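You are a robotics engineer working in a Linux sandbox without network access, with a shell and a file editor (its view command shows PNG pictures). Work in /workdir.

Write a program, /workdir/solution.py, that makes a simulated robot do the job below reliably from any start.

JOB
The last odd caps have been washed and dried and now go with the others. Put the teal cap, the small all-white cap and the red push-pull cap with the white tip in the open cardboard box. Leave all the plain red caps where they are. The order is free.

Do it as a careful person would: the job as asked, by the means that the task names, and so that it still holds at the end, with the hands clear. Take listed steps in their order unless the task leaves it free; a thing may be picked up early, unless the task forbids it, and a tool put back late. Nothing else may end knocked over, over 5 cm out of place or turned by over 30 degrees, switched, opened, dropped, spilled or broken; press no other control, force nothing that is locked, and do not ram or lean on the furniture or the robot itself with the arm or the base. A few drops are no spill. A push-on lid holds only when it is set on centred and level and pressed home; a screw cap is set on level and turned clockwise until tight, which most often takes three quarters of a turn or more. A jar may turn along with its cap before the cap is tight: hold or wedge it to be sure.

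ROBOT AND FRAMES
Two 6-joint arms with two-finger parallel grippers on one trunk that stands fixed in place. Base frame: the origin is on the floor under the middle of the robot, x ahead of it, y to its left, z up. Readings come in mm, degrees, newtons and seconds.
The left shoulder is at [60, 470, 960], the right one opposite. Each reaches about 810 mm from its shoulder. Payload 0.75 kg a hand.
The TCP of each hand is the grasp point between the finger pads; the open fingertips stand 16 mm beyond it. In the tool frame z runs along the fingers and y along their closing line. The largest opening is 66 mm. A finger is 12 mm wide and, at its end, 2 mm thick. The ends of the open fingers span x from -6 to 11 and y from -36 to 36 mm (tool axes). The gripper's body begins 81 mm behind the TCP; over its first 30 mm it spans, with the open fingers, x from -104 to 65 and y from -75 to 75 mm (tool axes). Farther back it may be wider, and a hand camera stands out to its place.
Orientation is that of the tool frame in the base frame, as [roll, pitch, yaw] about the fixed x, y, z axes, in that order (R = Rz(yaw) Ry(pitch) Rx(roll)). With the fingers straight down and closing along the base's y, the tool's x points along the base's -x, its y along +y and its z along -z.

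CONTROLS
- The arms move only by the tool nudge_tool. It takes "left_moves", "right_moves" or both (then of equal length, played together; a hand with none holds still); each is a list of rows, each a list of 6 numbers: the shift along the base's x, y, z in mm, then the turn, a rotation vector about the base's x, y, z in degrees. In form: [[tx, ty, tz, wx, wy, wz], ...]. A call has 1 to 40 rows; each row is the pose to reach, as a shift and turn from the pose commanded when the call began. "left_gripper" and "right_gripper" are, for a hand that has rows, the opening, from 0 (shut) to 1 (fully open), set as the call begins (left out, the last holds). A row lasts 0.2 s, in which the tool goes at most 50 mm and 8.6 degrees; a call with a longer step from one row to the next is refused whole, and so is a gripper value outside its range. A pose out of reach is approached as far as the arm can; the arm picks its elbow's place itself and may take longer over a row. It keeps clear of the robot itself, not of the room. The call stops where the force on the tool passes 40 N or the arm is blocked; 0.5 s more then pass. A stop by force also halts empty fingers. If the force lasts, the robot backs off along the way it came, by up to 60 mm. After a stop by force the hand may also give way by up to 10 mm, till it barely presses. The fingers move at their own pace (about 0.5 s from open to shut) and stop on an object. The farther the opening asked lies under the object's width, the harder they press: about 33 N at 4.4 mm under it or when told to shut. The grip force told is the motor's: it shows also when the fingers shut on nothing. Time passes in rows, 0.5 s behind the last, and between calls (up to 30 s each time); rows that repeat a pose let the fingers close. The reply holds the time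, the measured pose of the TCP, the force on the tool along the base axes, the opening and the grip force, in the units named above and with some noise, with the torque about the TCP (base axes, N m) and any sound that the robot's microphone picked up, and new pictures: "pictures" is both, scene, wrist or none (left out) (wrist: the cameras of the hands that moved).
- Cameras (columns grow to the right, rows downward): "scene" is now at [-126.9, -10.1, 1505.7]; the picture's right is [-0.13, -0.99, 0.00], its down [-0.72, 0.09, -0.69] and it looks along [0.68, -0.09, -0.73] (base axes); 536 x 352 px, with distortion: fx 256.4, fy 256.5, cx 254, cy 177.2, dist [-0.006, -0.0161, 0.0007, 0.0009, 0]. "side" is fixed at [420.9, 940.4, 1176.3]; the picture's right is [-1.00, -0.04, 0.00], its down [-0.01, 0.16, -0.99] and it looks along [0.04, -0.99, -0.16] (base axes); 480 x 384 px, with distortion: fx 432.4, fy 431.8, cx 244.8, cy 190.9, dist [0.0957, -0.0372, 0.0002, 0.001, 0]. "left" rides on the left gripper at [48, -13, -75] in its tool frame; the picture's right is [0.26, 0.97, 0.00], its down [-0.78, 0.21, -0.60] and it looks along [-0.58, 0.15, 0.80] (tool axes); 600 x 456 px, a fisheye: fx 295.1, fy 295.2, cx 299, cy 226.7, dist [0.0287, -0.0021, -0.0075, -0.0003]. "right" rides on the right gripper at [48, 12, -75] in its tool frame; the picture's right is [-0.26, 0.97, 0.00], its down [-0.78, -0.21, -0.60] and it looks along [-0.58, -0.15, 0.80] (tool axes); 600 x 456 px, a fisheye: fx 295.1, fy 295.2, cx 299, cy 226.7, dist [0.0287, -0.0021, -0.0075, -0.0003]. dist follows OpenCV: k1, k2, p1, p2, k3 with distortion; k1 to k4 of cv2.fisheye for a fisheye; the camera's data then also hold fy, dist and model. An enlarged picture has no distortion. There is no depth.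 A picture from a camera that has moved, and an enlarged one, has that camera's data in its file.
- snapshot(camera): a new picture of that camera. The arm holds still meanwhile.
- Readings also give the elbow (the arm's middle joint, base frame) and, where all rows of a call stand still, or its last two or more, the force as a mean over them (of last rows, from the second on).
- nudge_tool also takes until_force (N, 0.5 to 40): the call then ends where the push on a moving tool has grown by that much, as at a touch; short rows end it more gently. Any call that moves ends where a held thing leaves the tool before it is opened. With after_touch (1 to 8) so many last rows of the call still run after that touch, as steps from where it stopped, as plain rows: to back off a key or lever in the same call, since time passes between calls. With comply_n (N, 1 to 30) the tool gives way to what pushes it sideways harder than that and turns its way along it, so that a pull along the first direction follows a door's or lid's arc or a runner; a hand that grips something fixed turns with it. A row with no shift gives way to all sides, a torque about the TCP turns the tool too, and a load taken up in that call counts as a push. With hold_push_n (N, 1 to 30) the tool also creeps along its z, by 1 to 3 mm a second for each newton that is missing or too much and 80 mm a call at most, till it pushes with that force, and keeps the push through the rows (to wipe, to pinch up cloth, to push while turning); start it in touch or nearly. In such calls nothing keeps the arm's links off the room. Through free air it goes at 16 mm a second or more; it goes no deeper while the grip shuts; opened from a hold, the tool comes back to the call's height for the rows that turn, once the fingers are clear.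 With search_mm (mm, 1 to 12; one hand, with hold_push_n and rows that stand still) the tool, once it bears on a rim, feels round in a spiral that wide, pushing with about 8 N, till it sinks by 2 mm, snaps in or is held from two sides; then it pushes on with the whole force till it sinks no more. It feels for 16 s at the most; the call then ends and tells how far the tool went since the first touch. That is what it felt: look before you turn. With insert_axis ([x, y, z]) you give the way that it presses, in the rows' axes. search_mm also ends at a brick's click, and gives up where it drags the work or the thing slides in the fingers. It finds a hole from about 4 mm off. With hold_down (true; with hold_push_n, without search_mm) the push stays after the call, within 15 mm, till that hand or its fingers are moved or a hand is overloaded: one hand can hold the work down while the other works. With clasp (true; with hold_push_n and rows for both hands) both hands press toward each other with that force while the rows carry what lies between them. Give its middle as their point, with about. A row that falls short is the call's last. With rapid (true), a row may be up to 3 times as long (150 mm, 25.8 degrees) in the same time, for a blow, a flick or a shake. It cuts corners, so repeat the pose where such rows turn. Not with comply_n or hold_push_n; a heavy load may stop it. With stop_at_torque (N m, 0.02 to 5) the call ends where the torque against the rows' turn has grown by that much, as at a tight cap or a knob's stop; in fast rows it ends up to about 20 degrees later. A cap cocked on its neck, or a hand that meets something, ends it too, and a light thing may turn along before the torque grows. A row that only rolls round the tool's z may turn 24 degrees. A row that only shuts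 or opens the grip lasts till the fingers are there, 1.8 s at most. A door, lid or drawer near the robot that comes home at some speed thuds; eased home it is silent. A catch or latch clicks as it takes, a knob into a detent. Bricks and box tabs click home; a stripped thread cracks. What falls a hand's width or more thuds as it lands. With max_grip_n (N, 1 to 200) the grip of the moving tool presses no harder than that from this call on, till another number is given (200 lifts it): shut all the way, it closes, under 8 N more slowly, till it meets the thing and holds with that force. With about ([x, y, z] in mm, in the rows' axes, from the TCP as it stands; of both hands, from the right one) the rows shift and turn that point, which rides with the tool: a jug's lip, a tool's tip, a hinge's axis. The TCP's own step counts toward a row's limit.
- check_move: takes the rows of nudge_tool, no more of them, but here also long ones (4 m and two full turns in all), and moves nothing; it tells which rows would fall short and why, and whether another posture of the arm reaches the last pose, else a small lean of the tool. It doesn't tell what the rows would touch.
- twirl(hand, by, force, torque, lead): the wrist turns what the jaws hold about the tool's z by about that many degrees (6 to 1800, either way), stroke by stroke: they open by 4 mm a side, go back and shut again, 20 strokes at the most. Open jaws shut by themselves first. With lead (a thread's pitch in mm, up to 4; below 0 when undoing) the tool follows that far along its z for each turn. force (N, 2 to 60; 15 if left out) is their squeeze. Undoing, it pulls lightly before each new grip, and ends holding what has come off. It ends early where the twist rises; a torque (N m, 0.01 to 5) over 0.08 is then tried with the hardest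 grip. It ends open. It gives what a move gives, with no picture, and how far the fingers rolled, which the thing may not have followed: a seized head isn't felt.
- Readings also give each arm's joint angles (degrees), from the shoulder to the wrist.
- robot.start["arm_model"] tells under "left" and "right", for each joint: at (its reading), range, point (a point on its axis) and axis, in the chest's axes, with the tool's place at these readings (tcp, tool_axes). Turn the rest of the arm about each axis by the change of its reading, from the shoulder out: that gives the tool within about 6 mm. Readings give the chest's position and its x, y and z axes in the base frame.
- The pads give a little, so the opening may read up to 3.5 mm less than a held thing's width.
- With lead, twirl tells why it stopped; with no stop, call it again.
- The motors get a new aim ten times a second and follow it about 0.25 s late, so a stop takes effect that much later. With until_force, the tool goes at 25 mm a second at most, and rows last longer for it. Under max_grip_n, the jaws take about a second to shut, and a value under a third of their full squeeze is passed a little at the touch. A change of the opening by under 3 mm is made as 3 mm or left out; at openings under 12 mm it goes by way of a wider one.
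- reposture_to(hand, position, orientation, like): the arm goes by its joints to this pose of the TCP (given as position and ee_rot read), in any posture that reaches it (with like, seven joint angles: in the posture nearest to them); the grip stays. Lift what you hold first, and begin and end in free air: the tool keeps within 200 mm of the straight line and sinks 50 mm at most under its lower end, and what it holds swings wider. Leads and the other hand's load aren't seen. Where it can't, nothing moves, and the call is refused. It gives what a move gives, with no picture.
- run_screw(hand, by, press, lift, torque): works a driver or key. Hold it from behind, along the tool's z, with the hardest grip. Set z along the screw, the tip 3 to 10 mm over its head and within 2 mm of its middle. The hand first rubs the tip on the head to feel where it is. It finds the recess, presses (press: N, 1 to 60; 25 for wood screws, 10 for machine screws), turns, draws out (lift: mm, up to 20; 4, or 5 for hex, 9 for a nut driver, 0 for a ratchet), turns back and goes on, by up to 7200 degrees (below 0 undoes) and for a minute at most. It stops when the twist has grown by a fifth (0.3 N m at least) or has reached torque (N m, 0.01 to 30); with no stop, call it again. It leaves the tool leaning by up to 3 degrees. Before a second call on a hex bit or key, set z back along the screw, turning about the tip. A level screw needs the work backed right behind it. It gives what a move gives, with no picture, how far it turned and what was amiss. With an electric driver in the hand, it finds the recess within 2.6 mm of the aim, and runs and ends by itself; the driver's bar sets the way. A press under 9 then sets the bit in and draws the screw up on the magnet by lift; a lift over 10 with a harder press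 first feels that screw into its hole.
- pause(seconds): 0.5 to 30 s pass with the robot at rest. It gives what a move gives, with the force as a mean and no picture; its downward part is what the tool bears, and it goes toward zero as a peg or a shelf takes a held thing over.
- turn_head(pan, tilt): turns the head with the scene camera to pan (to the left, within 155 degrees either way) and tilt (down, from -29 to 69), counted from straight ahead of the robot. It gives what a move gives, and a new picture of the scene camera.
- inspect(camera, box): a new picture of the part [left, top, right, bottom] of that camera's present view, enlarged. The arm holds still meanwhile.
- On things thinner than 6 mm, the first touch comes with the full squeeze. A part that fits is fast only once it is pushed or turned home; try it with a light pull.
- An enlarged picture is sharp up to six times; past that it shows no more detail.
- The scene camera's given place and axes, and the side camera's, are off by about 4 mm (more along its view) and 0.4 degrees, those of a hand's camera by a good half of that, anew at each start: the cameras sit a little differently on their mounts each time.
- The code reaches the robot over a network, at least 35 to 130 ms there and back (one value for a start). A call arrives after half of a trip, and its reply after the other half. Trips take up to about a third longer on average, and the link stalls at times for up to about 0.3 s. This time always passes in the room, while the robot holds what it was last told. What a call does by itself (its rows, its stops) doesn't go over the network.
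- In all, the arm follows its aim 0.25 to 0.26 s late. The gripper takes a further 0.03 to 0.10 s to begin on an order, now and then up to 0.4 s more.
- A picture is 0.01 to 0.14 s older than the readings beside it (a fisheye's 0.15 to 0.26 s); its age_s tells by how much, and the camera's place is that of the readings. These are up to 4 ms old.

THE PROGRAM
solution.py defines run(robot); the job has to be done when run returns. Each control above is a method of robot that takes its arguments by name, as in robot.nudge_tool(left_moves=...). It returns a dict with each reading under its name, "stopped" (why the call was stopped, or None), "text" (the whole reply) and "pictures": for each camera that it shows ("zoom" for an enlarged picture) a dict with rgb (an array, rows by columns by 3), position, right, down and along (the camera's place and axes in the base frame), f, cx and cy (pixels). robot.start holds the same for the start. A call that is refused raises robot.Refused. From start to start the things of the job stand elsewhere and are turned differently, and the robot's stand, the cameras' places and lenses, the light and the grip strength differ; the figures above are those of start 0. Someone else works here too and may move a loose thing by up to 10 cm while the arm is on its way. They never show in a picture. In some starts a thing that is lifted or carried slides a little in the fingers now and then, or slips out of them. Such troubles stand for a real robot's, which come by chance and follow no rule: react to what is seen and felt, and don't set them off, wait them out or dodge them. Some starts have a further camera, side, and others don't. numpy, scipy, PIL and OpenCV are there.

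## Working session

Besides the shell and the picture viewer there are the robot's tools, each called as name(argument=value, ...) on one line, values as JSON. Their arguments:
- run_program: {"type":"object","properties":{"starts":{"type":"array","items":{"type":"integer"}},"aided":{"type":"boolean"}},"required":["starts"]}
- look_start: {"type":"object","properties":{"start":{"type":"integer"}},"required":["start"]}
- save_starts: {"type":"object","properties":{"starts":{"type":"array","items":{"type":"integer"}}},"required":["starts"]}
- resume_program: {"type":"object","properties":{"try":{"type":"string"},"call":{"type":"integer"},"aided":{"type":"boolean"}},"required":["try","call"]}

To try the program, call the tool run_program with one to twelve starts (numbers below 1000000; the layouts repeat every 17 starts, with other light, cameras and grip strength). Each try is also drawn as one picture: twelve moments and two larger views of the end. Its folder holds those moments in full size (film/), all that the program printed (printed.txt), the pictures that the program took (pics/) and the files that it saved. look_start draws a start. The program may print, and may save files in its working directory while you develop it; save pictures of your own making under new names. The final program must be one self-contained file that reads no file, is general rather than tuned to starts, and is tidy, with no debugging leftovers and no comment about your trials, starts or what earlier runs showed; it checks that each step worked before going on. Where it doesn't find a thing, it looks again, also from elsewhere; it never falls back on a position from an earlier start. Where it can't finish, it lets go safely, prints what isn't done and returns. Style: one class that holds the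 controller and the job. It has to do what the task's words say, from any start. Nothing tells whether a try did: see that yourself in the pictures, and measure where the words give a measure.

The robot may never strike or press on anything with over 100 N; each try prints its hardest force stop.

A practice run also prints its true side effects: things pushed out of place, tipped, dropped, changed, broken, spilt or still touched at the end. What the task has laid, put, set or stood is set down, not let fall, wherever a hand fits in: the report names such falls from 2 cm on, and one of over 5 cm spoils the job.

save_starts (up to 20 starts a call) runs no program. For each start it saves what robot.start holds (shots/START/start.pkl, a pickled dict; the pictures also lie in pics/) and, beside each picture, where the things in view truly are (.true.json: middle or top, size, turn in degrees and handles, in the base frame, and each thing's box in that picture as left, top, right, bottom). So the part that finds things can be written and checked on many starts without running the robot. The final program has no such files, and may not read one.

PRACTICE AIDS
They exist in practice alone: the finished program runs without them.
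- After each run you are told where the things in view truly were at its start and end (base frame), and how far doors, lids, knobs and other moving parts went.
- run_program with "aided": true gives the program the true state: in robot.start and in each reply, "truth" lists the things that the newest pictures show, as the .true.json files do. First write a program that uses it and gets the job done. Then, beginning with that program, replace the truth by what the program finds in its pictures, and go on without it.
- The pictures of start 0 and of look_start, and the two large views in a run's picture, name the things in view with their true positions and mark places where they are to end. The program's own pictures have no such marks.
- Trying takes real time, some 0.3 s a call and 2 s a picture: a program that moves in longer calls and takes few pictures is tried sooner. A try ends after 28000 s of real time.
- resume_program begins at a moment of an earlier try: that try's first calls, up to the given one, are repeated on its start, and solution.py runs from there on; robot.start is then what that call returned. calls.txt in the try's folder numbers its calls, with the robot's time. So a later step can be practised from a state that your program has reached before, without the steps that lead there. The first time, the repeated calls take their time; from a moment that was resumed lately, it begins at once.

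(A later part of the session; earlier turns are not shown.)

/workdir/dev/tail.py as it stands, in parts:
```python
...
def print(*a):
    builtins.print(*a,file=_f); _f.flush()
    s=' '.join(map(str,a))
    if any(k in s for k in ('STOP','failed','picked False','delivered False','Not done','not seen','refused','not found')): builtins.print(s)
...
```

run_program(starts=[2,6,9,10,12,13,14,100,101,102,103,104], aided=true)

```text
start 2: the program ran to its end; ended at 181 s after 99 calls; force stops 0; side effects: none; picture: runs/010_start2/film.png
truly, at the start (base frame, mm): brown bottle cap middle [380.0, 90.0, 728.0], turned -180.0 degrees; cardboard box middle [551.0, 5.0, 867.0], turned 180.0 degrees; washed bottle cap middle [394.0, -29.0, 730.0], turned -80.0 degrees; push-pull cap middle [379.0, -80.0, 739.0], turned 73.0 degrees; marked box flap middle [474.0, 19.0, 955.0], turned to -0.0 degrees (shut 75.0, open 170.0); front box flap middle [566.0, 140.0, 962.0], turned to -0.0 degrees (shut 75.0, open 170.0)
truly, at the end (base frame, mm): brown bottle cap middle [569.0, 64.0, 732.0], turned 97.0 degrees; cardboard box middle [551.0, 5.0, 867.0], turned 180.0 degrees; washed bottle cap middle [628.0, 9.0, 736.0], turned 80.0 degrees; push-pull cap middle [491.0, 122.0, 738.0], turned -100.0 degrees
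truly, parts that move: marked box flap turns from 75 (shut) to 170 (open) degrees: -0 at the start, -0 to -0 on the way, -0 at the end; front box flap turns from 75 (shut) to 170 (open) degrees: -0 at the start, -0 to -0 on the way, -0 at the end; back box flap turns from 75 (shut) to 170 (open) degrees: -0 at the start, -0 to -0 on the way, -0 at the end; outer box flap turns from 250 (shut) to 0 (open) degrees: -0 at the start, -0 to -0 on the way, -0 at the end; green bucket handle turns from 0 (shut) to 256 (open) degrees: -0 at the start, -0 to -0 on the way, -0 at the end

start 6: the program ran to its end; ended at 201 s after 108 calls; force stops 0; side effects: none; picture: runs/010_start6/film.png
truly, at the start (base frame, mm): brown bottle cap middle [430.0, 40.0, 728.0], turned 180.0 degrees; cardboard box middle [601.0, -45.0, 867.0], turned 180.0 degrees; washed bottle cap middle [395.0, -118.0, 730.0], turned 139.0 degrees; push-pull cap middle [447.0, -72.0, 739.0], turned 68.0 degrees; marked box flap middle [524.0, -31.0, 955.0], turned to -0.0 degrees (shut 75.0, open 170.0); back box flap middle [614.0, -155.0, 962.0], turned to -0.0 degrees (shut 75.0, open 170.0)
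truly, at the end (base frame, mm): brown bottle cap middle [655.0, -3.0, 736.0], turned -112.0 degrees; cardboard box middle [601.0, -45.0, 867.0], turned 180.0 degrees; washed bottle cap middle [516.0, -20.0, 734.0], turned 47.0 degrees; push-pull cap middle [670.0, -10.0, 738.0], turned -115.0 degrees
truly, parts that move: marked box flap turns from 75 (shut) to 170 (open) degrees: -0 at the start, -0 to -0 on the way, -0 at the end; back box flap turns from 75 (shut) to 170 (open) degrees: -0 at the start, -0 to -0 on the way, -0 at the end; front box flap turns from 75 (shut) to 170 (open) degrees: -0 at the start, -0 to -0 on the way, -0 at the end; outer box flap turns from 250 (shut) to 0 (open) degrees: -0 at the start, -0 to -0 on the way, -0 at the end; green bucket handle turns from 0 (shut) to 256 (open) degrees: -0 at the start, -0 to -0 on the way, -0 at the end
The push-pull cap was let go over the box, but was not seen inside it.

start 9: the program ran to its end; ended at 165 s after 89 calls; force stops 0; side effects: none; picture: runs/010_start9/film.png
truly, at the start (base frame, mm): brown bottle cap middle [380.0, 90.0, 728.0], turned -180.0 degrees; cardboard box middle [551.0, 5.0, 867.0], turned 180.0 degrees; washed bottle cap middle [356.0, -23.0, 730.0], turned 169.0 degrees; push-pull cap middle [403.0, -137.0, 739.0], turned -162.0 degrees
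truly, at the end (base frame, mm): brown bottle cap middle [592.0, 41.0, 732.0], turned 149.0 degrees; cardboard box middle [551.0, 5.0, 867.0], turned -180.0 degrees; washed bottle cap middle [494.0, 90.0, 734.0], turned -156.0 degrees; push-pull cap middle [606.0, 94.0, 738.0], turned -34.0 degrees
truly, parts that move: back box flap turns from 75 (shut) to 170 (open) degrees: -0 at the start, -0 to -0 on the way, -0 at the end; outer box flap turns from 250 (shut) to 0 (open) degrees: -0 at the start, -0 to -0 on the way, -0 at the end; marked box flap turns from 75 (shut) to 170 (open) degrees: -0 at the start, -0 to -0 on the way, -0 at the end; front box flap turns from 75 (shut) to 170 (open) degrees: -0 at the start, -0 to -0 on the way, -0 at the end; green bucket handle turns from 0 (shut) to 256 (open) degrees: -0 at the start, -0 to -0 on the way, -0 at the end; white bucket handle turns from 0 (shut) to 256 (open) degrees: -0 at the start, -0 to -0 on the way, -0 at the end

start 10: the program ran to its end; ended at 199 s after 109 calls; force stops 0; side effects: none; picture: runs/010_start10/film.png
truly, at the start (base frame, mm): brown bottle cap middle [380.0, 90.0, 728.0], turned -180.0 degrees; cardboard box middle [551.0, 5.0, 867.0], turned 180.0 degrees; washed bottle cap middle [347.0, -80.0, 730.0], turned 132.0 degrees; push-pull cap middle [396.0, -125.0, 739.0], turned 90.0 degrees; back box flap middle [564.0, -105.0, 962.0], turned to -0.0 degrees (shut 75.0, open 170.0)
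truly, at the end (base frame, mm): brown bottle cap middle [548.0, 75.0, 732.0], turned 115.0 degrees; cardboard box middle [551.0, 5.0, 867.0], turned 180.0 degrees; washed bottle cap middle [573.0, 55.0, 737.0], turned 16.0 degrees; push-pull cap middle [571.0, 98.0, 738.0], turned -62.0 degrees
truly, parts that move: back box flap turns from 75 (shut) to 170 (open) degrees: -0 at the start, -0 to -0 on the way, -0 at the end; marked box flap turns from 75 (shut) to 170 (open) degrees: -0 at the start, -0 to -0 on the way, -0 at the end; outer box flap turns from 250 (shut) to 0 (open) degrees: -0 at the start, -0 to -0 on the way, -0 at the end; front box flap turns from 75 (shut) to 170 (open) degrees: -0 at the start, -0 to -0 on the way, -0 at the end; green bucket handle turns from 0 (shut) to 256 (open) degrees: -0 at the start, -0 to -0 on the way, -0 at the end
[90]   picked False gap 45.5 err [-8.4 18.6 28.5] F [-9.2 15.6  6.2]

start 12: the program ran to its end; ended at 196 s after 113 calls; force stops 0; side effects: none; picture: runs/010_start12/film.png
truly, at the start (base frame, mm): brown bottle cap middle [430.0, 90.0, 728.0], turned 180.0 degrees; cardboard box middle [601.0, 5.0, 867.0], turned 180.0 degrees; washed bottle cap middle [418.0, -52.0, 730.0], turned -178.0 degrees; push-pull cap middle [393.0, -134.0, 739.0], turned -86.0 degrees; marked box flap middle [524.0, 19.0, 955.0], turned to -0.0 degrees (shut 75.0, open 170.0); back box flap middle [614.0, -105.0, 962.0], turned to -0.0 degrees (shut 75.0, open 170.0)
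truly, at the end (base frame, mm): brown bottle cap middle [657.0, 92.0, 732.0], turned -4.0 degrees; cardboard box middle [601.0, 5.0, 867.0], turned 180.0 degrees; washed bottle cap middle [576.0, 61.0, 737.0], turned 134.0 degrees; push-pull cap middle [524.0, 5.0, 738.0], turned -43.0 degrees
truly, parts that move: marked box flap turns from 75 (shut) to 170 (open) degrees: -0 at the start, -0 to -0 on the way, -0 at the end; back box flap turns from 75 (shut) to 170 (open) degrees: -0 at the start, -0 to -0 on the way, -0 at the end; front box flap turns from 75 (shut) to 170 (open) degrees: -0 at the start, -0 to -0 on the way, -0 at the end; outer box flap turns from 250 (shut) to 0 (open) degrees: -0 at the start, -0 to -0 on the way, -0 at the end; green bucket handle turns from 0 (shut) to 256 (open) degrees: -0 at the start, -0 to -0 on the way, -0 at the end; white bucket handle turns from 0 (shut) to 256 (open) degrees: -0 at the start, -0 to -0 on the way, -0 at the end
[86]   picked False gap 45.0 err [-12.9  17.1  26.6] F [-7.8 13.1  5.4]

start 13: the program ran to its end; ended at 246 s after 130 calls; force stops 0; side effects: none; picture: runs/010_start13/film.png
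truly, at the start (base frame, mm): brown bottle cap middle [430.0, 140.0, 728.0], turned -180.0 degrees; cardboard box middle [601.0, 55.0, 867.0], turned 180.0 degrees; washed bottle cap middle [444.0, 1.0, 730.0], turned 107.0 degrees; push-pull cap middle [392.0, -49.0, 739.0], turned -168.0 degrees; front box flap middle [616.0, 190.0, 962.0], turned to -0.0 degrees (shut 75.0, open 170.0)
truly, at the end (base frame, mm): brown bottle cap middle [621.0, 120.0, 732.0], turned 140.0 degrees; cardboard box middle [601.0, 55.0, 867.0], turned 180.0 degrees; washed bottle cap middle [594.0, 125.0, 740.0], turned 127.0 degrees; push-pull cap middle [628.0, 58.0, 738.0], turned -101.0 degrees
truly, parts that move: front box flap turns from 75 (shut) to 170 (open) degrees: -0 at the start, -0 to -0 on the way, -0 at the end; marked box flap turns from 75 (shut) to 170 (open) degrees: -0 at the start, -0 to -0 on the way, -0 at the end; back box flap turns from 75 (shut) to 170 (open) degrees: -0 at the start, -0 to -0 on the way, -0 at the end; outer box flap turns from 250 (shut) to 0 (open) degrees: -0 at the start, -0 to -0 on the way, -0 at the end; green bucket handle turns from 0 (shut) to 256 (open) degrees: -0 at the start, -0 to -0 on the way, -0 at the end; white bucket handle turns from 0 (shut) to 256 (open) degrees: -0 at the start, -0 to -0 on the way, -0 at the end
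[146]   picked False gap 45.1 err [-21.3   7.3  23.6] F [-7.1 17.6  6.1]

start 14: the program ran to its end; ended at 190 s after 101 calls; force stops 0; side effects: none; picture: runs/010_start14/film.png
truly, at the start (base frame, mm): brown bottle cap middle [380.0, 40.0, 728.0], turned -180.0 degrees; cardboard box middle [551.0, -45.0, 867.0], turned 180.0 degrees; washed bottle cap middle [394.0, -187.0, 730.0], turned 148.0 degrees; push-pull cap middle [344.0, -128.0, 739.0], turned 0.0 degrees; marked box flap middle [474.0, -31.0, 955.0], turned to -0.0 degrees (shut 75.0, open 170.0); back box flap middle [564.0, -155.0, 962.0], turned to -0.0 degrees (shut 75.0, open 170.0)
truly, at the end (base frame, mm): brown bottle cap middle [575.0, 21.0, 732.0], turned -36.0 degrees; cardboard box middle [551.0, -45.0, 867.0], turned 180.0 degrees; washed bottle cap middle [476.0, 21.0, 734.0], turned -163.0 degrees; push-pull cap middle [601.0, -10.0, 738.0], turned -34.0 degrees
truly, parts that move: marked box flap turns from 75 (shut) to 170 (open) degrees: -0 at the start, -0 to -0 on the way, -0 at the end; back box flap turns from 75 (shut) to 170 (open) degrees: -0 at the start, -0 to -0 on the way, -0 at the end; front box flap turns from 75 (shut) to 170 (open) degrees: -0 at the start, -0 to -0 on the way, -0 at the end; outer box flap turns from 250 (shut) to 0 (open) degrees: -0 at the start, -0 to -0 on the way, -0 at the end; green bucket handle turns from 0 (shut) to 256 (open) degrees: -0 at the start, -0 to -0 on the way, -0 at the end; white bucket handle turns from 0 (shut) to 256 (open) degrees: -0 at the start, -0 to -0 on the way, -0 at the end

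start 100: the program ran to its end; ended at 164 s after 87 calls; force stops 0; side effects: none; picture: runs/010_start100/film.png
truly, at the start (base frame, mm): brown bottle cap middle [380.0, 90.0, 728.0], turned -180.0 degrees; cardboard box middle [551.0, 5.0, 867.0], turned 180.0 degrees; washed bottle cap middle [346.0, -82.0, 730.0], turned 117.0 degrees; push-pull cap middle [355.0, -131.0, 739.0], turned 63.0 degrees
truly, at the end (base frame, mm): brown bottle cap middle [615.0, 54.0, 732.0], turned 9.0 degrees; cardboard box middle [551.0, 5.0, 867.0], turned 180.0 degrees; washed bottle cap middle [520.0, 65.0, 737.0], turned 85.0 degrees; push-pull cap middle [547.0, 47.0, 738.0], turned 131.0 degrees
truly, parts that move: outer box flap turns from 250 (shut) to 0 (open) degrees: -0 at the start, -0 to -0 on the way, -0 at the end; back box flap turns from 75 (shut) to 170 (open) degrees: -0 at the start, -0 to -0 on the way, -0 at the end; marked box flap turns from 75 (shut) to 170 (open) degrees: -0 at the start, -0 to -0 on the way, -0 at the end; front box flap turns from 75 (shut) to 170 (open) degrees: -0 at the start, -0 to -0 on the way, -0 at the end; green bucket handle turns from 0 (shut) to 256 (open) degrees: -0 at the start, -0 to -0 on the way, -0 at the end

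start 101: the program ran to its end; ended at 164 s after 91 calls; force stops 0; side effects: none; picture: runs/010_start101/film.png
truly, at the start (base frame, mm): brown bottle cap middle [430.0, 40.0, 728.0], turned 180.0 degrees; cardboard box middle [601.0, -45.0, 867.0], turned 180.0 degrees; washed bottle cap middle [386.0, -92.0, 730.0], turned 15.0 degrees; push-pull cap middle [446.0, -117.0, 739.0], turned -158.0 degrees; marked box flap middle [524.0, -31.0, 955.0], turned to -0.0 degrees (shut 75.0, open 170.0); back box flap middle [614.0, -155.0, 962.0], turned to -0.0 degrees (shut 75.0, open 170.0)
truly, at the end (base frame, mm): brown bottle cap middle [634.0, -17.0, 732.0], turned -57.0 degrees; cardboard box middle [601.0, -45.0, 867.0], turned 180.0 degrees; washed bottle cap middle [527.0, -5.0, 734.0], turned 125.0 degrees; push-pull cap middle [640.0, 58.0, 738.0], turned -88.0 degrees
truly, parts that move: marked box flap turns from 75 (shut) to 170 (open) degrees: -0 at the start, -0 to -0 on the way, -0 at the end; back box flap turns from 75 (shut) to 170 (open) degrees: -0 at the start, -0 to -0 on the way, -0 at the end; front box flap turns from 75 (shut) to 170 (open) degrees: -0 at the start, -0 to -0 on the way, -0 at the end; outer box flap turns from 250 (shut) to 0 (open) degrees: -0 at the start, -0 to -0 on the way, -0 at the end; green bucket handle turns from 0 (shut) to 256 (open) degrees: -0 at the start, -0 to -0 on the way, -0 at the end

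start 102: the program ran to its end; ended at 168 s after 94 calls; force stops 0; side effects: none; picture: runs/010_start102/film.png
truly, at the start (base frame, mm): brown bottle cap middle [430.0, 90.0, 728.0], turned -180.0 degrees; cardboard box middle [601.0, 5.0, 867.0], turned 180.0 degrees; washed bottle cap middle [392.0, -48.0, 730.0], turned -135.0 degrees; push-pull cap middle [447.0, -105.0, 739.0], turned -162.0 degrees
truly, at the end (base frame, mm): brown bottle cap middle [592.0, 72.0, 732.0], turned 142.0 degrees; cardboard box middle [601.0, 5.0, 867.0], turned -180.0 degrees; washed bottle cap middle [583.0, 112.0, 734.0], turned -117.0 degrees; push-pull cap middle [678.0, 9.0, 738.0], turned -124.0 degrees
truly, parts that move: marked box flap turns from 75 (shut) to 170 (open) degrees: -0 at the start, -0 to -0 on the way, -0 at the end; front box flap turns from 75 (shut) to 170 (open) degrees: -0 at the start, -0 to -0 on the way, -0 at the end; back box flap turns from 75 (shut) to 170 (open) degrees: -0 at the start, -0 to -0 on the way, -0 at the end; outer box flap turns from 250 (shut) to 0 (open) degrees: -0 at the start, -0 to -0 on the way, -0 at the end; green bucket handle turns from 0 (shut) to 256 (open) degrees: -0 at the start, -0 to -0 on the way, -0 at the end

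start 103: the program ran to its end; ended at 190 s after 99 calls; force stops 0; side effects: none; picture: runs/010_start103/film.png
truly, at the start (base frame, mm): brown bottle cap middle [380.0, 90.0, 728.0], turned -180.0 degrees; cardboard box middle [551.0, 5.0, 867.0], turned 180.0 degrees; washed bottle cap middle [362.0, -133.0, 730.0], turned -175.0 degrees; push-pull cap middle [383.0, -77.0, 739.0], turned 64.0 degrees
truly, at the end (base frame, mm): brown bottle cap middle [634.0, 30.0, 732.0], turned -16.0 degrees; cardboard box middle [551.0, 5.0, 867.0], turned -180.0 degrees; washed bottle cap middle [485.0, 18.0, 734.0], turned -8.0 degrees; push-pull cap middle [594.0, 47.0, 743.0], turned 101.0 degrees
truly, parts that move: marked box flap turns from 75 (shut) to 170 (open) degrees: -0 at the start, -0 to -0 on the way, -0 at the end; back box flap turns from 75 (shut) to 170 (open) degrees: -0 at the start, -0 to -0 on the way, -0 at the end; outer box flap turns from 250 (shut) to 0 (open) degrees: -0 at the start, -0 to -0 on the way, -0 at the end; front box flap turns from 75 (shut) to 170 (open) degrees: -0 at the start, -0 to -0 on the way, -0 at the end; green bucket handle turns from 0 (shut) to 256 (open) degrees: -0 at the start, -0 to -0 on the way, -0 at the end; white bucket handle turns from 0 (shut) to 256 (open) degrees: -0 at the start, -0 to -0 on the way, -0 at the end
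[135]   picked False gap 45.1 err [-10.4   8.5  32.7] F [0.3 2.2 6.5]

start 104: the program ran to its end; ended at 173 s after 93 calls; force stops 0; side effects: none; picture: runs/010_start104/film.png
truly, at the start (base frame, mm): brown bottle cap middle [380.0, 90.0, 728.0], turned -180.0 degrees; cardboard box middle [551.0, 5.0, 867.0], turned 180.0 degrees; washed bottle cap middle [394.0, -29.0, 730.0], turned -80.0 degrees; push-pull cap middle [379.0, -80.0, 739.0], turned 73.0 degrees
truly, at the end (base frame, mm): brown bottle cap middle [598.0, 32.0, 732.0], turned -11.0 degrees; cardboard box middle [551.0, 5.0, 867.0], turned 180.0 degrees; washed bottle cap middle [505.0, 45.0, 734.0], turned -76.0 degrees; push-pull cap middle [586.0, 114.0, 738.0], turned 140.0 degrees
truly, parts that move: back box flap turns from 75 (shut) to 170 (open) degrees: -0 at the start, -0 to -0 on the way, -0 at the end; marked box flap turns from 75 (shut) to 170 (open) degrees: -0 at the start, -0 to -0 on the way, -0 at the end; outer box flap turns from 250 (shut) to 0 (open) degrees: -0 at the start, -0 to -0 on the way, -0 at the end; front box flap turns from 75 (shut) to 170 (open) degrees: -0 at the start, -0 to -0 on the way, -0 at the end; green bucket handle turns from 0 (shut) to 256 (open) degrees: -0 at the start, -0 to -0 on the way, -0 at the end; white bucket handle turns from 0 (shut) to 256 (open) degrees: -0 at the start, -0 to -0 on the way, -0 at the end
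```

```bash
cd /workdir && cat > dev/ana.py <<'E'
import sys,pickle,glob,re,numpy as np,collections
np.set_printoptions(precision=1,suppress=True,linewidth=190)
runs=sorted(r for a in sys.argv[1:] for r in glob.glob(f'/workdir/runs/{a}_*'))
D=collections.defaultdict(list)
for r in runs:
    L=open(r+'/full.txt').read().split('\n'); kind=None
    for i,l in enumerate(L):
        m=re.search(r'PICK (\S+)',l)
        if m: kind=m[1]; p=i
        m=re.search(r'sight reach (\d+) match (\S+) ok=(\w+) d\(tool\) \[(.*?)\]',l)
        if m and m[3]=='True': D['match',kind,int(m[1])].append(float(m[2])); D['d',int(m[1])].append(np.abs(np.array(m[4].split(),float)))
        m=re.search(r'picked True gap (\S+) err \[(.*?)\]',l)
        if m: D['gap',kind].append(float(m[1])); D['err',0].append(np.abs(np.array(m[2].split(),float)))
        m=re.search(r'\] box \[.*\] (\S+)',l)
        if m: D['box',0].append(float(m[1]))
        if 'picked False' in l or 'delivered False' in l: print(r.split('/')[-1]); print('\n'.join(L[p:i+7])); print()
        if 'high force' in l or 'STOP' in l: print(r.split('/')[-1],l)
for k in sorted(D,key=str): print(k,len(D[k]),np.percentile(D[k],[0,10,50,90,100],axis=0).round(2).tolist())
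E
python dev/ana.py 010
```

```text
010_start10
[72] PICK teal cap [343.1 -80.8 728.4] left (-60, 30) 16.9
[84] box [547.1   5.2 718.7  -0.4] 0.136
    sight reach 36 match 0.87 ok=True d(tool) [ 3.4 12.8  0. ] axis [ 2.  4. 57.] mount [-0.9 -3.7  0.5]
    sight reach 10 match 0.00 ok=False d(tool) [-6.7 12.  -3.3] axis [ 2.  4. 57.] mount [-1.3 -3.6  1.2]
[90]   picked False gap 45.5 err [-8.4 18.6 28.5] F [-9.2 15.6  6.2]
[101] box [546.9   5.4 718.7  -0.3] 0.18
    scene push-pull cap [ 391.8 -126.1  737.9] match 0.76 z1.0 ok=True
    scene plain red cap [ 426.9 -272.   728.2] match 0.89 z1.0 ok=True
    scene teal cap [386.  -31.1 728.5] match 0.88 z1.0 ok=True
[101] PICK teal cap [386.  -31.1 728.4] left (-22, 40) 15.9
[112] box [546.8   5.4 718.7  -0.4] 0.144

010_start10 [145]   high force 34 None [ 556.2   14.3 1091.2] 65.7 None
010_start102 [145]   high force 35 None [ 417.9  -99.3 1084.5] 26.6 None
010_start102 [146]   high force 34 None [ 423.4 -100.3 1075.6] 26.6 None
010_start102 [149]   high force 33 None [ 614.9   79.  1067.3] 26.6 None
010_start103
[121] PICK teal cap [ 362.5 -131.1  728.5] right (-37, 25) 18.2
[129] box [552.8   7.6 718.8  -0.3] 0.136
    sight reach 36 match 0.88 ok=True d(tool) [-2.2 -2.8 -0.1] axis [-1.  1. 57.] mount [-0.9 -0.1 -3.4]
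    sight reach 10 match 0.00 ok=False d(tool) [-11.7   7.2  -3.4] axis [-1.  1. 57.] mount [-0.9 -0.3 -3.9]
[135]   picked False gap 45.1 err [-10.4   8.5  32.7] F [0.3 2.2 6.5]
[143] box [552.7   7.5 718.8  -0.3] 0.159
    scene plain red cap [ 431.  -268.5  728.4] match 0.87 z1.0 ok=True
    scene teal cap [ 367.6 -196.6  728.5] match 0.86 z1.0 ok=True
[143] PICK teal cap [ 367.5 -196.6  728.5] right (-53, 25) 19.1
[151] box [552.6   7.7 718.8  -0.4] 0.146
    sight reach 36 match 0.88 ok=True d(tool) [-2.9 -2.2  0.8] axis [-1.  3. 57.] mount [-1.2 -0.5 -2.9]

010_start12
[69] PICK teal cap [422.  -53.2 733.6] left (-53, 35) 16.3
[80] box [605.1   5.9 723.9   0. ] 0.145
    sight reach 36 match 0.87 ok=True d(tool) [ -1.2 -10.4   1.1] axis [-3.  4. 57.] mount [-0.8  0.7  2.2]
    sight reach 10 match 0.00 ok=False d(tool) [-6.4 12.  -3.7] axis [-3.  4. 57.] mount [-1.   0.8  1.4]
[86]   picked False gap 45.0 err [-12.9  17.1  26.6] F [-7.8 13.1  5.4]
[98] box [605.2   5.9 723.9  -0. ] 0.172
    scene push-pull cap [ 396.7 -135.1  743. ] match 0.75 z1.0 ok=True
    scene plain red cap [ 485.4 -271.6  734.1] match 0.87 z1.0 ok=True
    scene teal cap [ 465.7 -119.5  733.3] match 0.85 z1.0 ok=True
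[98] PICK push-pull cap [ 396.5 -135.   743.3] right (-22, 25) 18.9
[107] box [605.1   6.3 723.9   0.2] 0.151

010_start12 [129]   high force 39 None [ 572.2   74.  1085.5] 26.5 None
010_start12 [141]   high force 38 None [ 577.2  -30.2 1087.4] 66.0 None
010_start12 [189]   high force 37 None [ 577.5  -30.6 1085.8] 65.5 None
010_start13
[129] PICK teal cap [444.3   7.1 725.8] left (-15, 40) 16.0
[140] box [600.4  60.1 716.1  -0. ] 0.135
    sight reach 36 match 0.84 ok=True d(tool) [  4.4 -19.4  -7.6] axis [-1.  1. 57.] mount [ 1.6 -0.8  0.7]
    sight reach 10 match 0.00 ok=False d(tool) [-6.5 12.1 -3.5] axis [-1.  1. 57.] mount [ 1.3 -1.   0.6]
[146]   picked False gap 45.1 err [-21.3   7.3  23.6] F [-7.1 17.6  6.1]
[158] box [600.3  60.  716.1  -0.1] 0.164
    scene push-pull cap [ 482.1 -206.4  725.6] match 0.45 z-0.0 ok=False
    scene plain red cap [ 480.8 -214.   724.3] match 0.81 z0.0 ok=True
    scene teal cap [430.8 -89.8 725.1] match 0.86 z1.0 ok=True
[158] PICK teal cap [430.2 -89.8 725.8] left (-53, 40) 14.9
[169] box [600.3  60.2 716.1  -0.1] 0.11

010_start6 [160]   high force 33 None [ 566.1    7.5 1074.8] 66.0 None
010_start9 [10]   high force 33 None [ 574.6    3.  1115.4] 65.9 None
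('box', 0) 131 [0.11, 0.13, 0.16, 0.17, 0.18]
('d', 10) 36 [[0.0, 0.0, 0.0], [0.55, 0.25, 0.2], [1.6, 0.95, 0.8], [3.45, 2.3, 2.45], [6.2, 2.6, 5.6]]
('d', 36) 40 [[0.7, 0.7, 0.0], [1.38, 2.19, 0.68], [4.45, 10.05, 2.5], [11.3, 18.01, 7.71], [17.1, 20.3, 13.9]]
('d', 4) 36 [[0.1, 0.1, 0.0], [0.2, 0.2, 0.1], [0.75, 0.5, 0.6], [1.25, 1.15, 1.05], [2.2, 2.1, 3.5]]
('err', 0) 36 [[0.1, 0.0, 0.0], [0.2, 0.1, 0.1], [0.8, 0.65, 0.45], [1.2, 1.3, 1.0], [2.2, 1.9, 1.9]]
('gap', 'all-white') 12 [22.1, 22.31, 22.5, 22.7, 22.8]
('gap', 'push-pull') 12 [26.4, 26.5, 26.6, 26.7, 26.8]
('gap', 'teal') 12 [23.4, 23.51, 23.75, 24.1, 24.1]
('match', 'all-white', 10) 12 [0.58, 0.59, 0.66, 0.69, 0.69]
('match', 'all-white', 36) 12 [0.58, 0.61, 0.64, 0.68, 0.7]
('match', 'all-white', 4) 12 [0.51, 0.53, 0.61, 0.67, 0.71]
('match', 'push-pull', 10) 12 [0.75, 0.75, 0.82, 0.89, 0.89]
('match', 'push-pull', 36) 12 [0.7, 0.72, 0.81, 0.87, 0.87]
('match', 'push-pull', 4) 12 [0.76, 0.77, 0.84, 0.86, 0.88]
('match', 'teal', 10) 12 [0.81, 0.83, 0.84, 0.87, 0.87]
('match', 'teal', 36) 16 [0.83, 0.84, 0.87, 0.88, 0.89]
('match', 'teal', 4) 12 [0.81, 0.82, 0.83, 0.85, 0.86]
```

```bash
cd /workdir; ls; wc -l sol/main.py; sed -n 1,420p sol/main.py
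```

```text
dev
pics
runs
shots
sol
solution.py
start0
tools_list.py
827 sol/main.py
"""Put the teal cap, the all-white cap and the push-pull cap into the open cardboard box.

The box and the caps are found by fitting their edges to enlarged pictures. A cap is approached along the
fingers while the hand camera measures it against the fingertips. The arms cannot reach down into the tall box,
so the hand lets go as low as it fits, over bare floor, and then looks in. Units are mm and degrees.
"""
from types import SimpleNamespace

import cv2
import numpy as np
from scipy.spatial.transform import Rotation

UP = np.array([0.0, 0.0, 1.0])
HANDS = {"left": 1, "right": -1}

# A cap is a solid of revolution: rows of (height, radius) from its open end.
WHITE, TEAL, PUSH_PULL, PLAIN = "all-white cap", "teal cap", "push-pull cap", "plain red cap"
WANTED = (PUSH_PULL, TEAL, WHITE)
PROFILES = {
    PUSH_PULL: np.array([[0, 13.8], [20.5, 13.8], [25.2, 8.3], [38.8, 9.0]]),
    PLAIN: np.array([[0, 12.6], [18.3, 11.6], [19.4, 10.6]]),
    TEAL: np.array([[0, 12.6], [18.3, 11.6], [19.4, 10.6]]),
    WHITE: np.array([[0, 12.0], [16.0, 11.7]]),
}
RESTING_AXES = np.array([UP] + [[np.cos(a), np.sin(a), 0] for a in np.radians(np.arange(0, 360, 20))])

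# The box in its own frame, which stands on the table. Corners: near left, near right, far right, far left.
BOX_FOOT = np.array([[-97, 134, 0], [-112, -159, 0], [94, -160, 0], [107, 130, 0]], float)
BOX_RIM = np.array([[-80, 140, 288], [-90, -126, 290], [112, -139, 287], [125, 137, 287]], float)
BOX_OUTLINE = np.array([*BOX_FOOT[:2], *BOX_RIM[1:], [33, 166, 288], BOX_RIM[0], BOX_FOOT[0]])
FLOOR_EDGE = np.array([[-70, 130, 4], [103, 126, 4], [94, -100, 4]], float)
FLOOR_SPOTS = np.mgrid[-90:95:3, -150:125:3, 4:5].reshape(3, -1).T
BOX_HEIGHT, FLAP_WIDTH = 295.0, 28.0

# The hand in the tool frame. A finger's y counts from its pad; balls are (x, y, z, radius).
FULL_OPENING, RELEASE_OPENING = 66.0, 46.0
FINGERTIP, TIP_HALF_WIDTH = np.array([3.0, 0.0, 16.0]), 5.0
FINGER_EDGE = np.array([[12.1, 9.7, -4], [7.9, 1.4, 16], [7.9, 0, 16], [-1.8, 0, 16], [-4.4, 0, -4]])
FINGER_BALLS = np.array([
    [2, 1, 12, 4], [4, 1, 12, 4], [-2, 2, 0, 5], [8, 2, 0, 5], [-6, 6, -15, 7], [12, 6, -15, 7],
    [-10, 11, -32, 10], [16, 11, -32, 10], [-12, 15, -50, 12], [21, 15, -50, 12], [2, 16, -66, 14]], float)
BODY_BALLS = np.array(
    [[x, y, -85, 17] for x in (-18, 18) for y in (-32, 0, 32)]
    + [[x, y, -85, 15] for x in (-10, 10) for y in (-63, 63)]
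    + [[52, y, -77, 14] for y in (-12, 12)]
    + [[x, y, z, 21] for x, z in ((-68, -119), (-91, -107)) for y in (-8, 8)]
    + [[0, 0, -120, 32], [-5, 0, -160, 38], [0, 0, -200, 36]], float)

# The arm's joints: shoulder yaw, shoulder pitch, elbow, forearm roll, wrist pitch, wrist roll.
JOINT_LOW = np.array([-120, -70, 22, -130, 12, -168])
JOINT_HIGH = np.array([120, 78, 160, 130, 122, 168])
JOINT_LAG = np.array([0.1, 0.95, 0.3, 0.0, 0.1, 0.0])
FOREARM_TO_TOOL = np.array([[0.0, 0.0, 1.0], [0.0, 1.0, 0.0], [-1.0, 0.0, 0.0]])
FOREARM_RADIUS = 45.0
TRUNK_CORNER = np.array([180.0, 835.0])
HOME = np.array([240.0, 0.0, 210.0])
TILT_ERROR = 0.08

# Seeing: the faintest edge that counts, and the least match (0 to 1) that is believed.
FAINT_EDGE = 0.01
BOX_MATCH, CANDIDATE_MATCH, CAP_MATCH, SURE_MATCH = 0.11, 0.4, 0.48, 0.63

# Moving: steps per row, and the stops of an approach as (way left to the grasp, radius searched for the cap).
BRISK, GENTLE = 30.0, 12.0
APPROACH = ((80, 36), (35, 10), (10, 4))
TIP_HEIGHT, TIP_OVERSHOOT, BACK_OFF = 5.0, 6.0, 25.0
MOST_ATTEMPTS, MOST_MISSES = 16, 4


class CapPacker:
    """Sees the box and the caps, moves the arms, and carries the job through."""

    def __init__(self, robot):
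        self.robot = robot
        self.state = robot.start
        self.random = np.random.default_rng(0)
        self.head = self.view_of(robot.start["pictures"]["scene"])
        self.box = None  # x, y, height of the table, yaw
        self.misses = []  # grasps that failed
        self.lifted, self.released, self.packed = set(), set(), set()  # taken up, let go over the box, seen in it
        self.floor_seen, self.floor_red = np.zeros((2, len(FLOOR_SPOTS)), bool)
        self.landed = np.zeros((0, 3))  # where the packed caps lie, in the box's frame
        self.arms = {}
        for hand in HANDS:
            model = robot.start["arm_model"][hand]
            shoulder, elbow, wrist = (np.array(model["point"][i]) for i in (1, 3, 5))
            self.arms[hand] = SimpleNamespace(
                shoulder=shoulder + robot.start["chest position"], upper=np.linalg.norm(elbow - shoulder),
                fore=np.linalg.norm(wrist - elbow), tool=np.linalg.norm(model["tcp"] - wrist), shut=False)
            self.reset_aim(hand)

    # The job

    def run(self):
        """Do the job, leave the hands clear and tell how it stands."""
        try:
            if self.find_box():
                self.pack_caps()
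            else:
                print("The cardboard box was not found.")
        except self.robot.Refused as refusal:
            print("The robot refused a call:", refusal)
        for hand in HANDS:
            self.park(hand)
        for kind in WANTED:
            if kind in self.packed:
                print(f"The {kind} is in the box.")
            elif kind in self.released:
                print(f"The {kind} was let go over the box, but was not seen inside it.")
            else:
                print(f"Not done: the {kind} is not in the box.")

    def pack_caps(self):
        """Map the floor of the box, then fetch one cap after the other, looking afresh before each attempt."""
        for hand in HANDS:
            if not self.floor_seen.any():
                self.look_inside(hand)
                self.park(hand)
        for _ in range(MOST_ATTEMPTS):
            grasp = None if self.packed.issuperset(WANTED) else self.next_grasp()
            if grasp is None:
                return
            try:
                if self.pick(grasp) and self.deliver(grasp):
                    self.look_inside(grasp.hand)
                else:
                    self.misses.append(grasp)
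            finally:
                self.let_go(grasp)
            self.park(grasp.hand)

    def next_grasp(self):
        """The best grasp of a cap that is still to be packed, or None if no look shows one."""
        for caps in self.searches():
            wanted = [cap for cap in caps if cap.kind in WANTED]
            releases = {hand: self.plan_release(hand) for hand in HANDS if wanted}
            grasps = [self.plan_grasp(hand, cap, caps) for hand in releases if releases[hand] for cap in wanted]
            if any(grasps):
                return max(filter(None, grasps), key=lambda grasp: grasp.merit + 0.2 * releases[grasp.hand].merit
                           - 200 * max(SURE_MATCH - grasp.cap.match, 0))
        return None

    def misses_at(self, kind, place):
        """The grasps that failed on such a cap at this place."""
        return [miss for miss in self.misses if miss.cap.kind == kind and np.linalg.norm(miss.cap.middle - place) < 12]

    def searches(self):
        """Yield the caps in front of the box; then, while one is missing, those seen farther out and by the hands."""
        self.box_stayed()
        yield self.survey("scene", [-170, -40, 0])
        for hand in HANDS:
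            if self.lifted - self.packed:
                self.look_inside(hand)
                self.park(hand)
        if (self.packed | self.released).issuperset(WANTED):
            return
        for side in HANDS.values():
            yield self.survey("scene", [-130, 280 * side, 0])
        for hand, side in HANDS.items():
            post = self.overhead(self.box_to_base([-200, 280 * side, 0]))
            there = self.swing(hand, post, self.tool_axes(-20 * side, 15))
            caps = self.survey(hand, [-80, 200 * side, 0]) if there else []
            self.park(hand)
            yield caps

    def pick(self, grasp):
        """Approach the cap, correcting the aim at each stop, and grip it. True if it is held."""
        hand, axes, cap = grasp.hand, grasp.axes, grasp.cap
        self.released.discard(cap.kind)
        self.set_opening(hand, grasp.opening)
        hover = self.grasp_point(cap, axes) - APPROACH[0][0] * axes[:, 2]
        if not (self.swing(hand, self.overhead(hover), axes) and self.box_stayed() and self.slide(hand, hover, axes)):
            return False
        for (_, reach), (way_left, _) in zip(APPROACH, APPROACH[1:] + ((0, 0),)):
            cap = self.sight(hand, cap, reach)
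            if cap is None:
                return False
            grasp.point = self.grasp_point(cap, axes)
            if not self.slide(hand, grasp.point - way_left * axes[:, 2], axes, GENTLE, 2 + way_left / 10):
                return False
        self.set_opening(hand, 0)
        self.lifted.add(cap.kind)
        length, width = PROFILES[cap.kind][-1, 0], 2 * PROFILES[cap.kind][0, 1]
        return min(length, width) - 5 < self.state[hand + "_finger_gap"] < max(length, width) + 3

    def deliver(self, grasp):
        """Carry the held cap to the mouth of the box and let it go there. False if it was lost or kept."""
        hand = grasp.hand
        for _ in range(4):
            release = self.plan_release(hand)
            if not (release and self.holds(hand)):
                return False
            if (self.rise(hand) and self.holds(hand)
                    and self.swing(hand, self.overhead(release.point), release.axes) and self.box_stayed()
                    and self.slide(hand, release.point, release.axes, GENTLE, 6) and self.holds(hand)):
                self.set_opening(hand, RELEASE_OPENING)
                self.released.add(grasp.cap.kind)
                return True
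        return False

    def let_go(self, grasp):
        """Empty the hand. A cap that it still holds is first set down where it came from."""
        hand, axes = grasp.hand, grasp.axes
        for _ in range(3):
            if self.holds(hand) and np.linalg.norm(self.pose(hand)[0] - grasp.point) > 10:
                foot = grasp.point - BACK_OFF * axes[:, 2]
                if self.rise(hand) and self.swing(hand, self.overhead(foot), axes) and self.slide(hand, foot, axes):
                    self.slide(hand, grasp.point, axes, GENTLE, 2)
        if self.arms[hand].shut:
            self.set_opening(hand, grasp.opening)

    def holds(self, hand):
        """Whether the fingers are shut on something."""
        return self.arms[hand].shut and self.state[hand + "_finger_gap"] > 8

    # Looking for things

    def find_box(self):
        """Find the box and the table's height, turning the head while it is not seen."""
        for pan in (None, 0, 30, -30, 60, -60):
            if pan is not None:
                self.turn_head(pan, 45)
            self.box = self.guess_box(self.head)
            for hand in HANDS:
                self.park(hand)
            self.box, match = self.measure_box(self.box[None], 2)
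            if match > BOX_MATCH:
                return True
        return False

    def box_stayed(self):
        """Check that the box still stands where it stood. If it was moved, take its new place."""
        shifts = np.mgrid[-110:111:10, -110:111:10, 0:1, -20:21:10].reshape(4, -1).T
        box, match = self.measure_box(self.box + shifts, 0)
        if match < BOX_MATCH or np.linalg.norm((box - self.box) * [1, 1, 0, 3]) < 12:
            return True
        self.box = box
        return False

    def measure_box(self, poses, rise):
        """Fit the box's outline to an enlarged picture from the head."""
        view = self.enlarge("scene", self.box[:3] + BOX_HEIGHT / 2 * UP, 300)
        return self.fit_border(view, self.brownness(view), BOX_OUTLINE, poses, rise)

    def survey(self, camera, offset):
        """The caps on the table round a place that is given in the box's frame."""
        place = self.box_to_base(offset)
        view = self.enlarge(camera, place, 300)
        behind_box = np.zeros(view.rgb.shape[:2], np.float32)
        corners = self.pixels(view, self.box_to_base(np.vstack([BOX_FOOT, BOX_RIM])))
        cv2.fillConvexPoly(behind_box, cv2.convexHull(corners.astype(np.int32)), 1)
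        spots = place + np.mgrid[-200:201:3, -300:301:3, 0:1].reshape(3, -1).T
        spots = spots[self.sample(behind_box, self.pixels(view, spots[:, None]))[:, 0] == 0]
        kinds = [kind for kind in PROFILES if kind not in self.packed]
        caps = self.find_caps(view, spots, kinds, lambda near: self.enlarge(camera, near, 150))
        self.lifted -= {cap.kind for cap in caps if cap.match > SURE_MATCH}
        return caps

    def find_caps(self, view, spots, kinds, close_up):
        """The best cap of each wanted kind, and any plain ones, on these spots. Earlier kinds mask later ones."""
        caps = []
        for kind in kinds:
            found = []
            for near in self.cap_candidates(view, kind, spots):
                ray = self.unit(near - view.eye)
                masked = any(np.linalg.norm(np.cross(cap.middle - view.eye, ray)) < 19 for cap in caps)
                if masked or len(self.misses_at(kind, near)) >= MOST_MISSES:
                    continue
                cap = self.recognise(close_up(near), kind, near, RESTING_AXES, 8, 5)
                if cap:
                    cap.middle += ray * (spots[0, 2] + self.rest_height(kind, cap.axis) - cap.middle[2]) / ray[2]
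                    found.append(cap)
                    if kind in WANTED and cap.match > SURE_MATCH:
                        break
            caps += sorted(found, key=lambda cap: cap.match)[-1:] if kind in WANTED else found
        return caps

    def sight(self, hand, cap, reach):
        """Measure a cap from close by, relative to the fingers as the same picture shows them."""
        point, axes = self.pose(hand)
        view = self.enlarge(hand, point + axes @ FINGERTIP, 52)
        edge = FINGER_EDGE + [0, self.state[hand + "_finger_gap"] / 2, 0]
        points, strokes = self.strokes_along([edge @ axes.T, edge * [1, -1, 1] @ axes.T], 2)
        shift = np.zeros(3)
        for blur in (5, 2):
            shift, _ = self.climb(lambda shifts: self.edge_match(view, blur, point + points + shifts[:, None], strokes),
                                  shift, np.full(3, 0.4 * blur))
        view.eye -= shift
        first_look = reach == APPROACH[0][1]
        return self.recognise(view, cap.kind, cap.middle, RESTING_AXES if first_look else [cap.axis], reach, reach / 2)

    def look_inside(self, hand):
        """Look at the floor of the box: note where it is bare and which of the wanted caps lie on it."""
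        lookout = self.plan_lookout(hand)
        if not (lookout and self.rise(hand) and self.set_opening(hand, FULL_OPENING) and self.swing(hand, *lookout)):
            return
        view = self.enlarge(hand, self.box[:3], 200)
        shifts = np.mgrid[-50:51:5, -50:51:5, 0:1, -6:7:3].reshape(4, -1).T
        seen, _ = self.fit_border(view, np.maximum(self.brownness(view), 0.22), FLOOR_EDGE, self.box + shifts, 0)
        turn = Rotation.from_euler("z", seen[3], degrees=True).as_matrix()
        view.eye, view.axes = (view.eye - seen[:3]) @ turn, view.axes @ turn
        self.read_floor(view)

    def read_floor(self, view):
        """Update the floor's map and the packed caps from a view that is given in the box's frame."""
        pixels = self.pixels(view, FLOOR_SPOTS[:, None] + 8 * UP)
        blob = cv2.getStructuringElement(cv2.MORPH_ELLIPSE, (11, 11))
        red = cv2.morphologyEx(self.colour_mask(view, PLAIN), cv2.MORPH_OPEN, blob)
        self.floor_red |= self.sample(red, pixels)[:, 0] > 0.5
        self.floor_seen |= self.sample(self.brownness(view), pixels)[:, 0] > 0.08
        caps = self.find_caps(view, FLOOR_SPOTS, WANTED, lambda near: view)
        self.landed = np.reshape([cap.middle for cap in caps], (-1, 3))
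        self.packed |= self.lifted & {cap.kind for cap in caps}

    # Cameras

    def turn_head(self, pan, tilt):
        """Turn the head and keep its new picture."""
        self.head = self.view_of(self.robot.turn_head(pan=float(pan), tilt=float(tilt))["pictures"]["scene"])

    def enlarge(self, camera, point, radius):
        """An enlarged view of what lies within the radius of a point. The head turns to it if need be."""
        if camera in HANDS:
            (now, axes_now), (then, axes_then) = self.pose(camera), self.pose(camera, self.robot.start)
            whole = self.view_of(self.robot.start["pictures"][camera])
            local = whole.axes @ (then + axes_then @ axes_now.T @ (point - now) - whole.eye)
            depth = np.linalg.norm(local) * np.sinc(np.arccos(self.unit(local)[2]) / np.pi)
        else:
            x, y, z = ray = self.unit(point - self.head.eye)
            if ray @ self.head.axes[2] < np.cos(np.radians(28)):
                self.turn_head(np.degrees(np.arctan2(y, x)), np.clip(-np.degrees(np.arcsin(z)), 0, 65))
            whole = self.head
            local = whole.axes @ (point - whole.eye)
            depth = local[2]
        size = np.array(whole.rgb.shape[1::-1])
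        middle = np.clip(whole.centre + whole.focal * local[:2] / depth, 20, size - 20)
        half = whole.focal * radius / depth
        part = np.r_[np.maximum(middle - half, 0), np.minimum(middle + half, size)]
        return self.view_of(self.robot.inspect(camera=camera, box=part.tolist())["pictures"]["zoom"])

    @staticmethod
    def view_of(picture):
        """A picture with its pinhole camera, and a store for what is derived from it."""
        return SimpleNamespace(
            rgb=picture["rgb"].astype(np.float32), eye=np.array(picture["position"], float), focal=picture["f"],
            axes=np.array([picture["right"], picture["down"], picture["along"]], float),
            centre=np.array([picture["cx"], picture["cy"]]), fields={})

    @staticmethod
    def pixels(view, points):
        """Where points appear in a view."""
        local = (points - view.eye) @ view.axes.T
        return local[..., :2] / np.maximum(local[..., 2:], 1.0) * view.focal + view.centre

    @staticmethod
    def sample(image, pixels):
        """An image's values at rows of pixels, zero outside it."""
        rows = pixels.astype(np.float32)
        return np.concatenate([cv2.remap(image, rows[i:i + 30000], None, cv2.INTER_LINEAR)
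                               for i in range(0, len(rows), 30000)])

    # Fitting shapes to pictures

    @staticmethod
    def unit(vectors):
        """The vectors scaled to length one."""
        return vectors / np.linalg.norm(vectors, axis=-1, keepdims=True)

    def climb(self, score, start, spread, rounds=8, count=160):
        """The best-scoring parameters near the start and their score, by rounds of ever closer random trials."""
        best, spread = np.array(start, float), np.diag(np.square(spread))
        for _ in range(rounds):
            trials = np.vstack([best, self.random.multivariate_normal(best, spread, count)])
            scores = score(trials)
            elite = trials[np.argsort(-scores)[:count // 10]]
            best, spread = elite[0], 0.15 * spread + (elite - elite[0]).T @ (elite - elite[0]) / len(elite)
        return best, scores.max()

    @staticmethod
    def strokes_along(lines, step):
        """Cut polylines into short strokes: their middles and their vectors."""
        points, strokes = [], []
        for line in lines:
            for start, end in zip(line, line[1:]):
                count = int(np.linalg.norm(end - start) / step) + 1
                points.append(np.linspace(start, end, 2 * count + 1)[1::2])
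                strokes.append(np.tile((end - start) / count, (count, 1)))
        return np.vstack(points), np.vstack(strokes)

    @staticmethod
    def edge_field(view, blur):
        """The direction of the edge at each pixel as a doubled angle; faint edges count nearly like strong ones."""
        blur = max(round(blur, 1), 0.8)
        if blur not in view.fields:
            shade = cv2.GaussianBlur(np.log(view.rgb + 25), (0, 0), blur)
            across, down = (cv2.Sobel(shade, -1, x, 1 - x, scale=blur / 8) for x in (1, 0))
            field = np.stack([(down ** 2 - across ** 2).mean(2), (-2 * across * down).mean(2)], -1)
            strength = np.sqrt((across ** 2 + down ** 2).mean(2))[..., None] + 1e-9
            view.fields[blur] = field / (strength * (strength + FAINT_EDGE))
        return view.fields[blur]

    def edge_match(self, view, blur, points, strokes):
        """For each row of strokes, how well they run along the picture's edges."""
        at = self.pixels(view, points)
        x, y = np.moveaxis(self.pixels(view, points + strokes / 100) - at, -1, 0)
        length = np.hypot(x, y) + 1e-9
        field = self.sample(self.edge_field(view, blur), at)
        return ((field[..., 0] * (x * x - y * y) + field[..., 1] * 2 * x * y) / length).sum(1) / length.sum(1)

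    @staticmethod
    def brownness(view):
        """How much each pixel looks like cardboard."""
        red, green, blue = cv2.split(view.rgb)
        return np.clip(np.minimum(red - blue, 2 * (green - blue)) / (red + 20), 0, 0.5)

    def border_match(self, view, image, blur, line, poses):
        """For each pose of the box, how much higher the image is to the left of one of its lines than to the right."""
        points, strokes = self.strokes_along([line], 25)
        turns = Rotation.from_euler("z", -poses[:, 3:], degrees=True).as_matrix()
        at = self.pixels(view, points @ turns + poses[:, None, :3])
```

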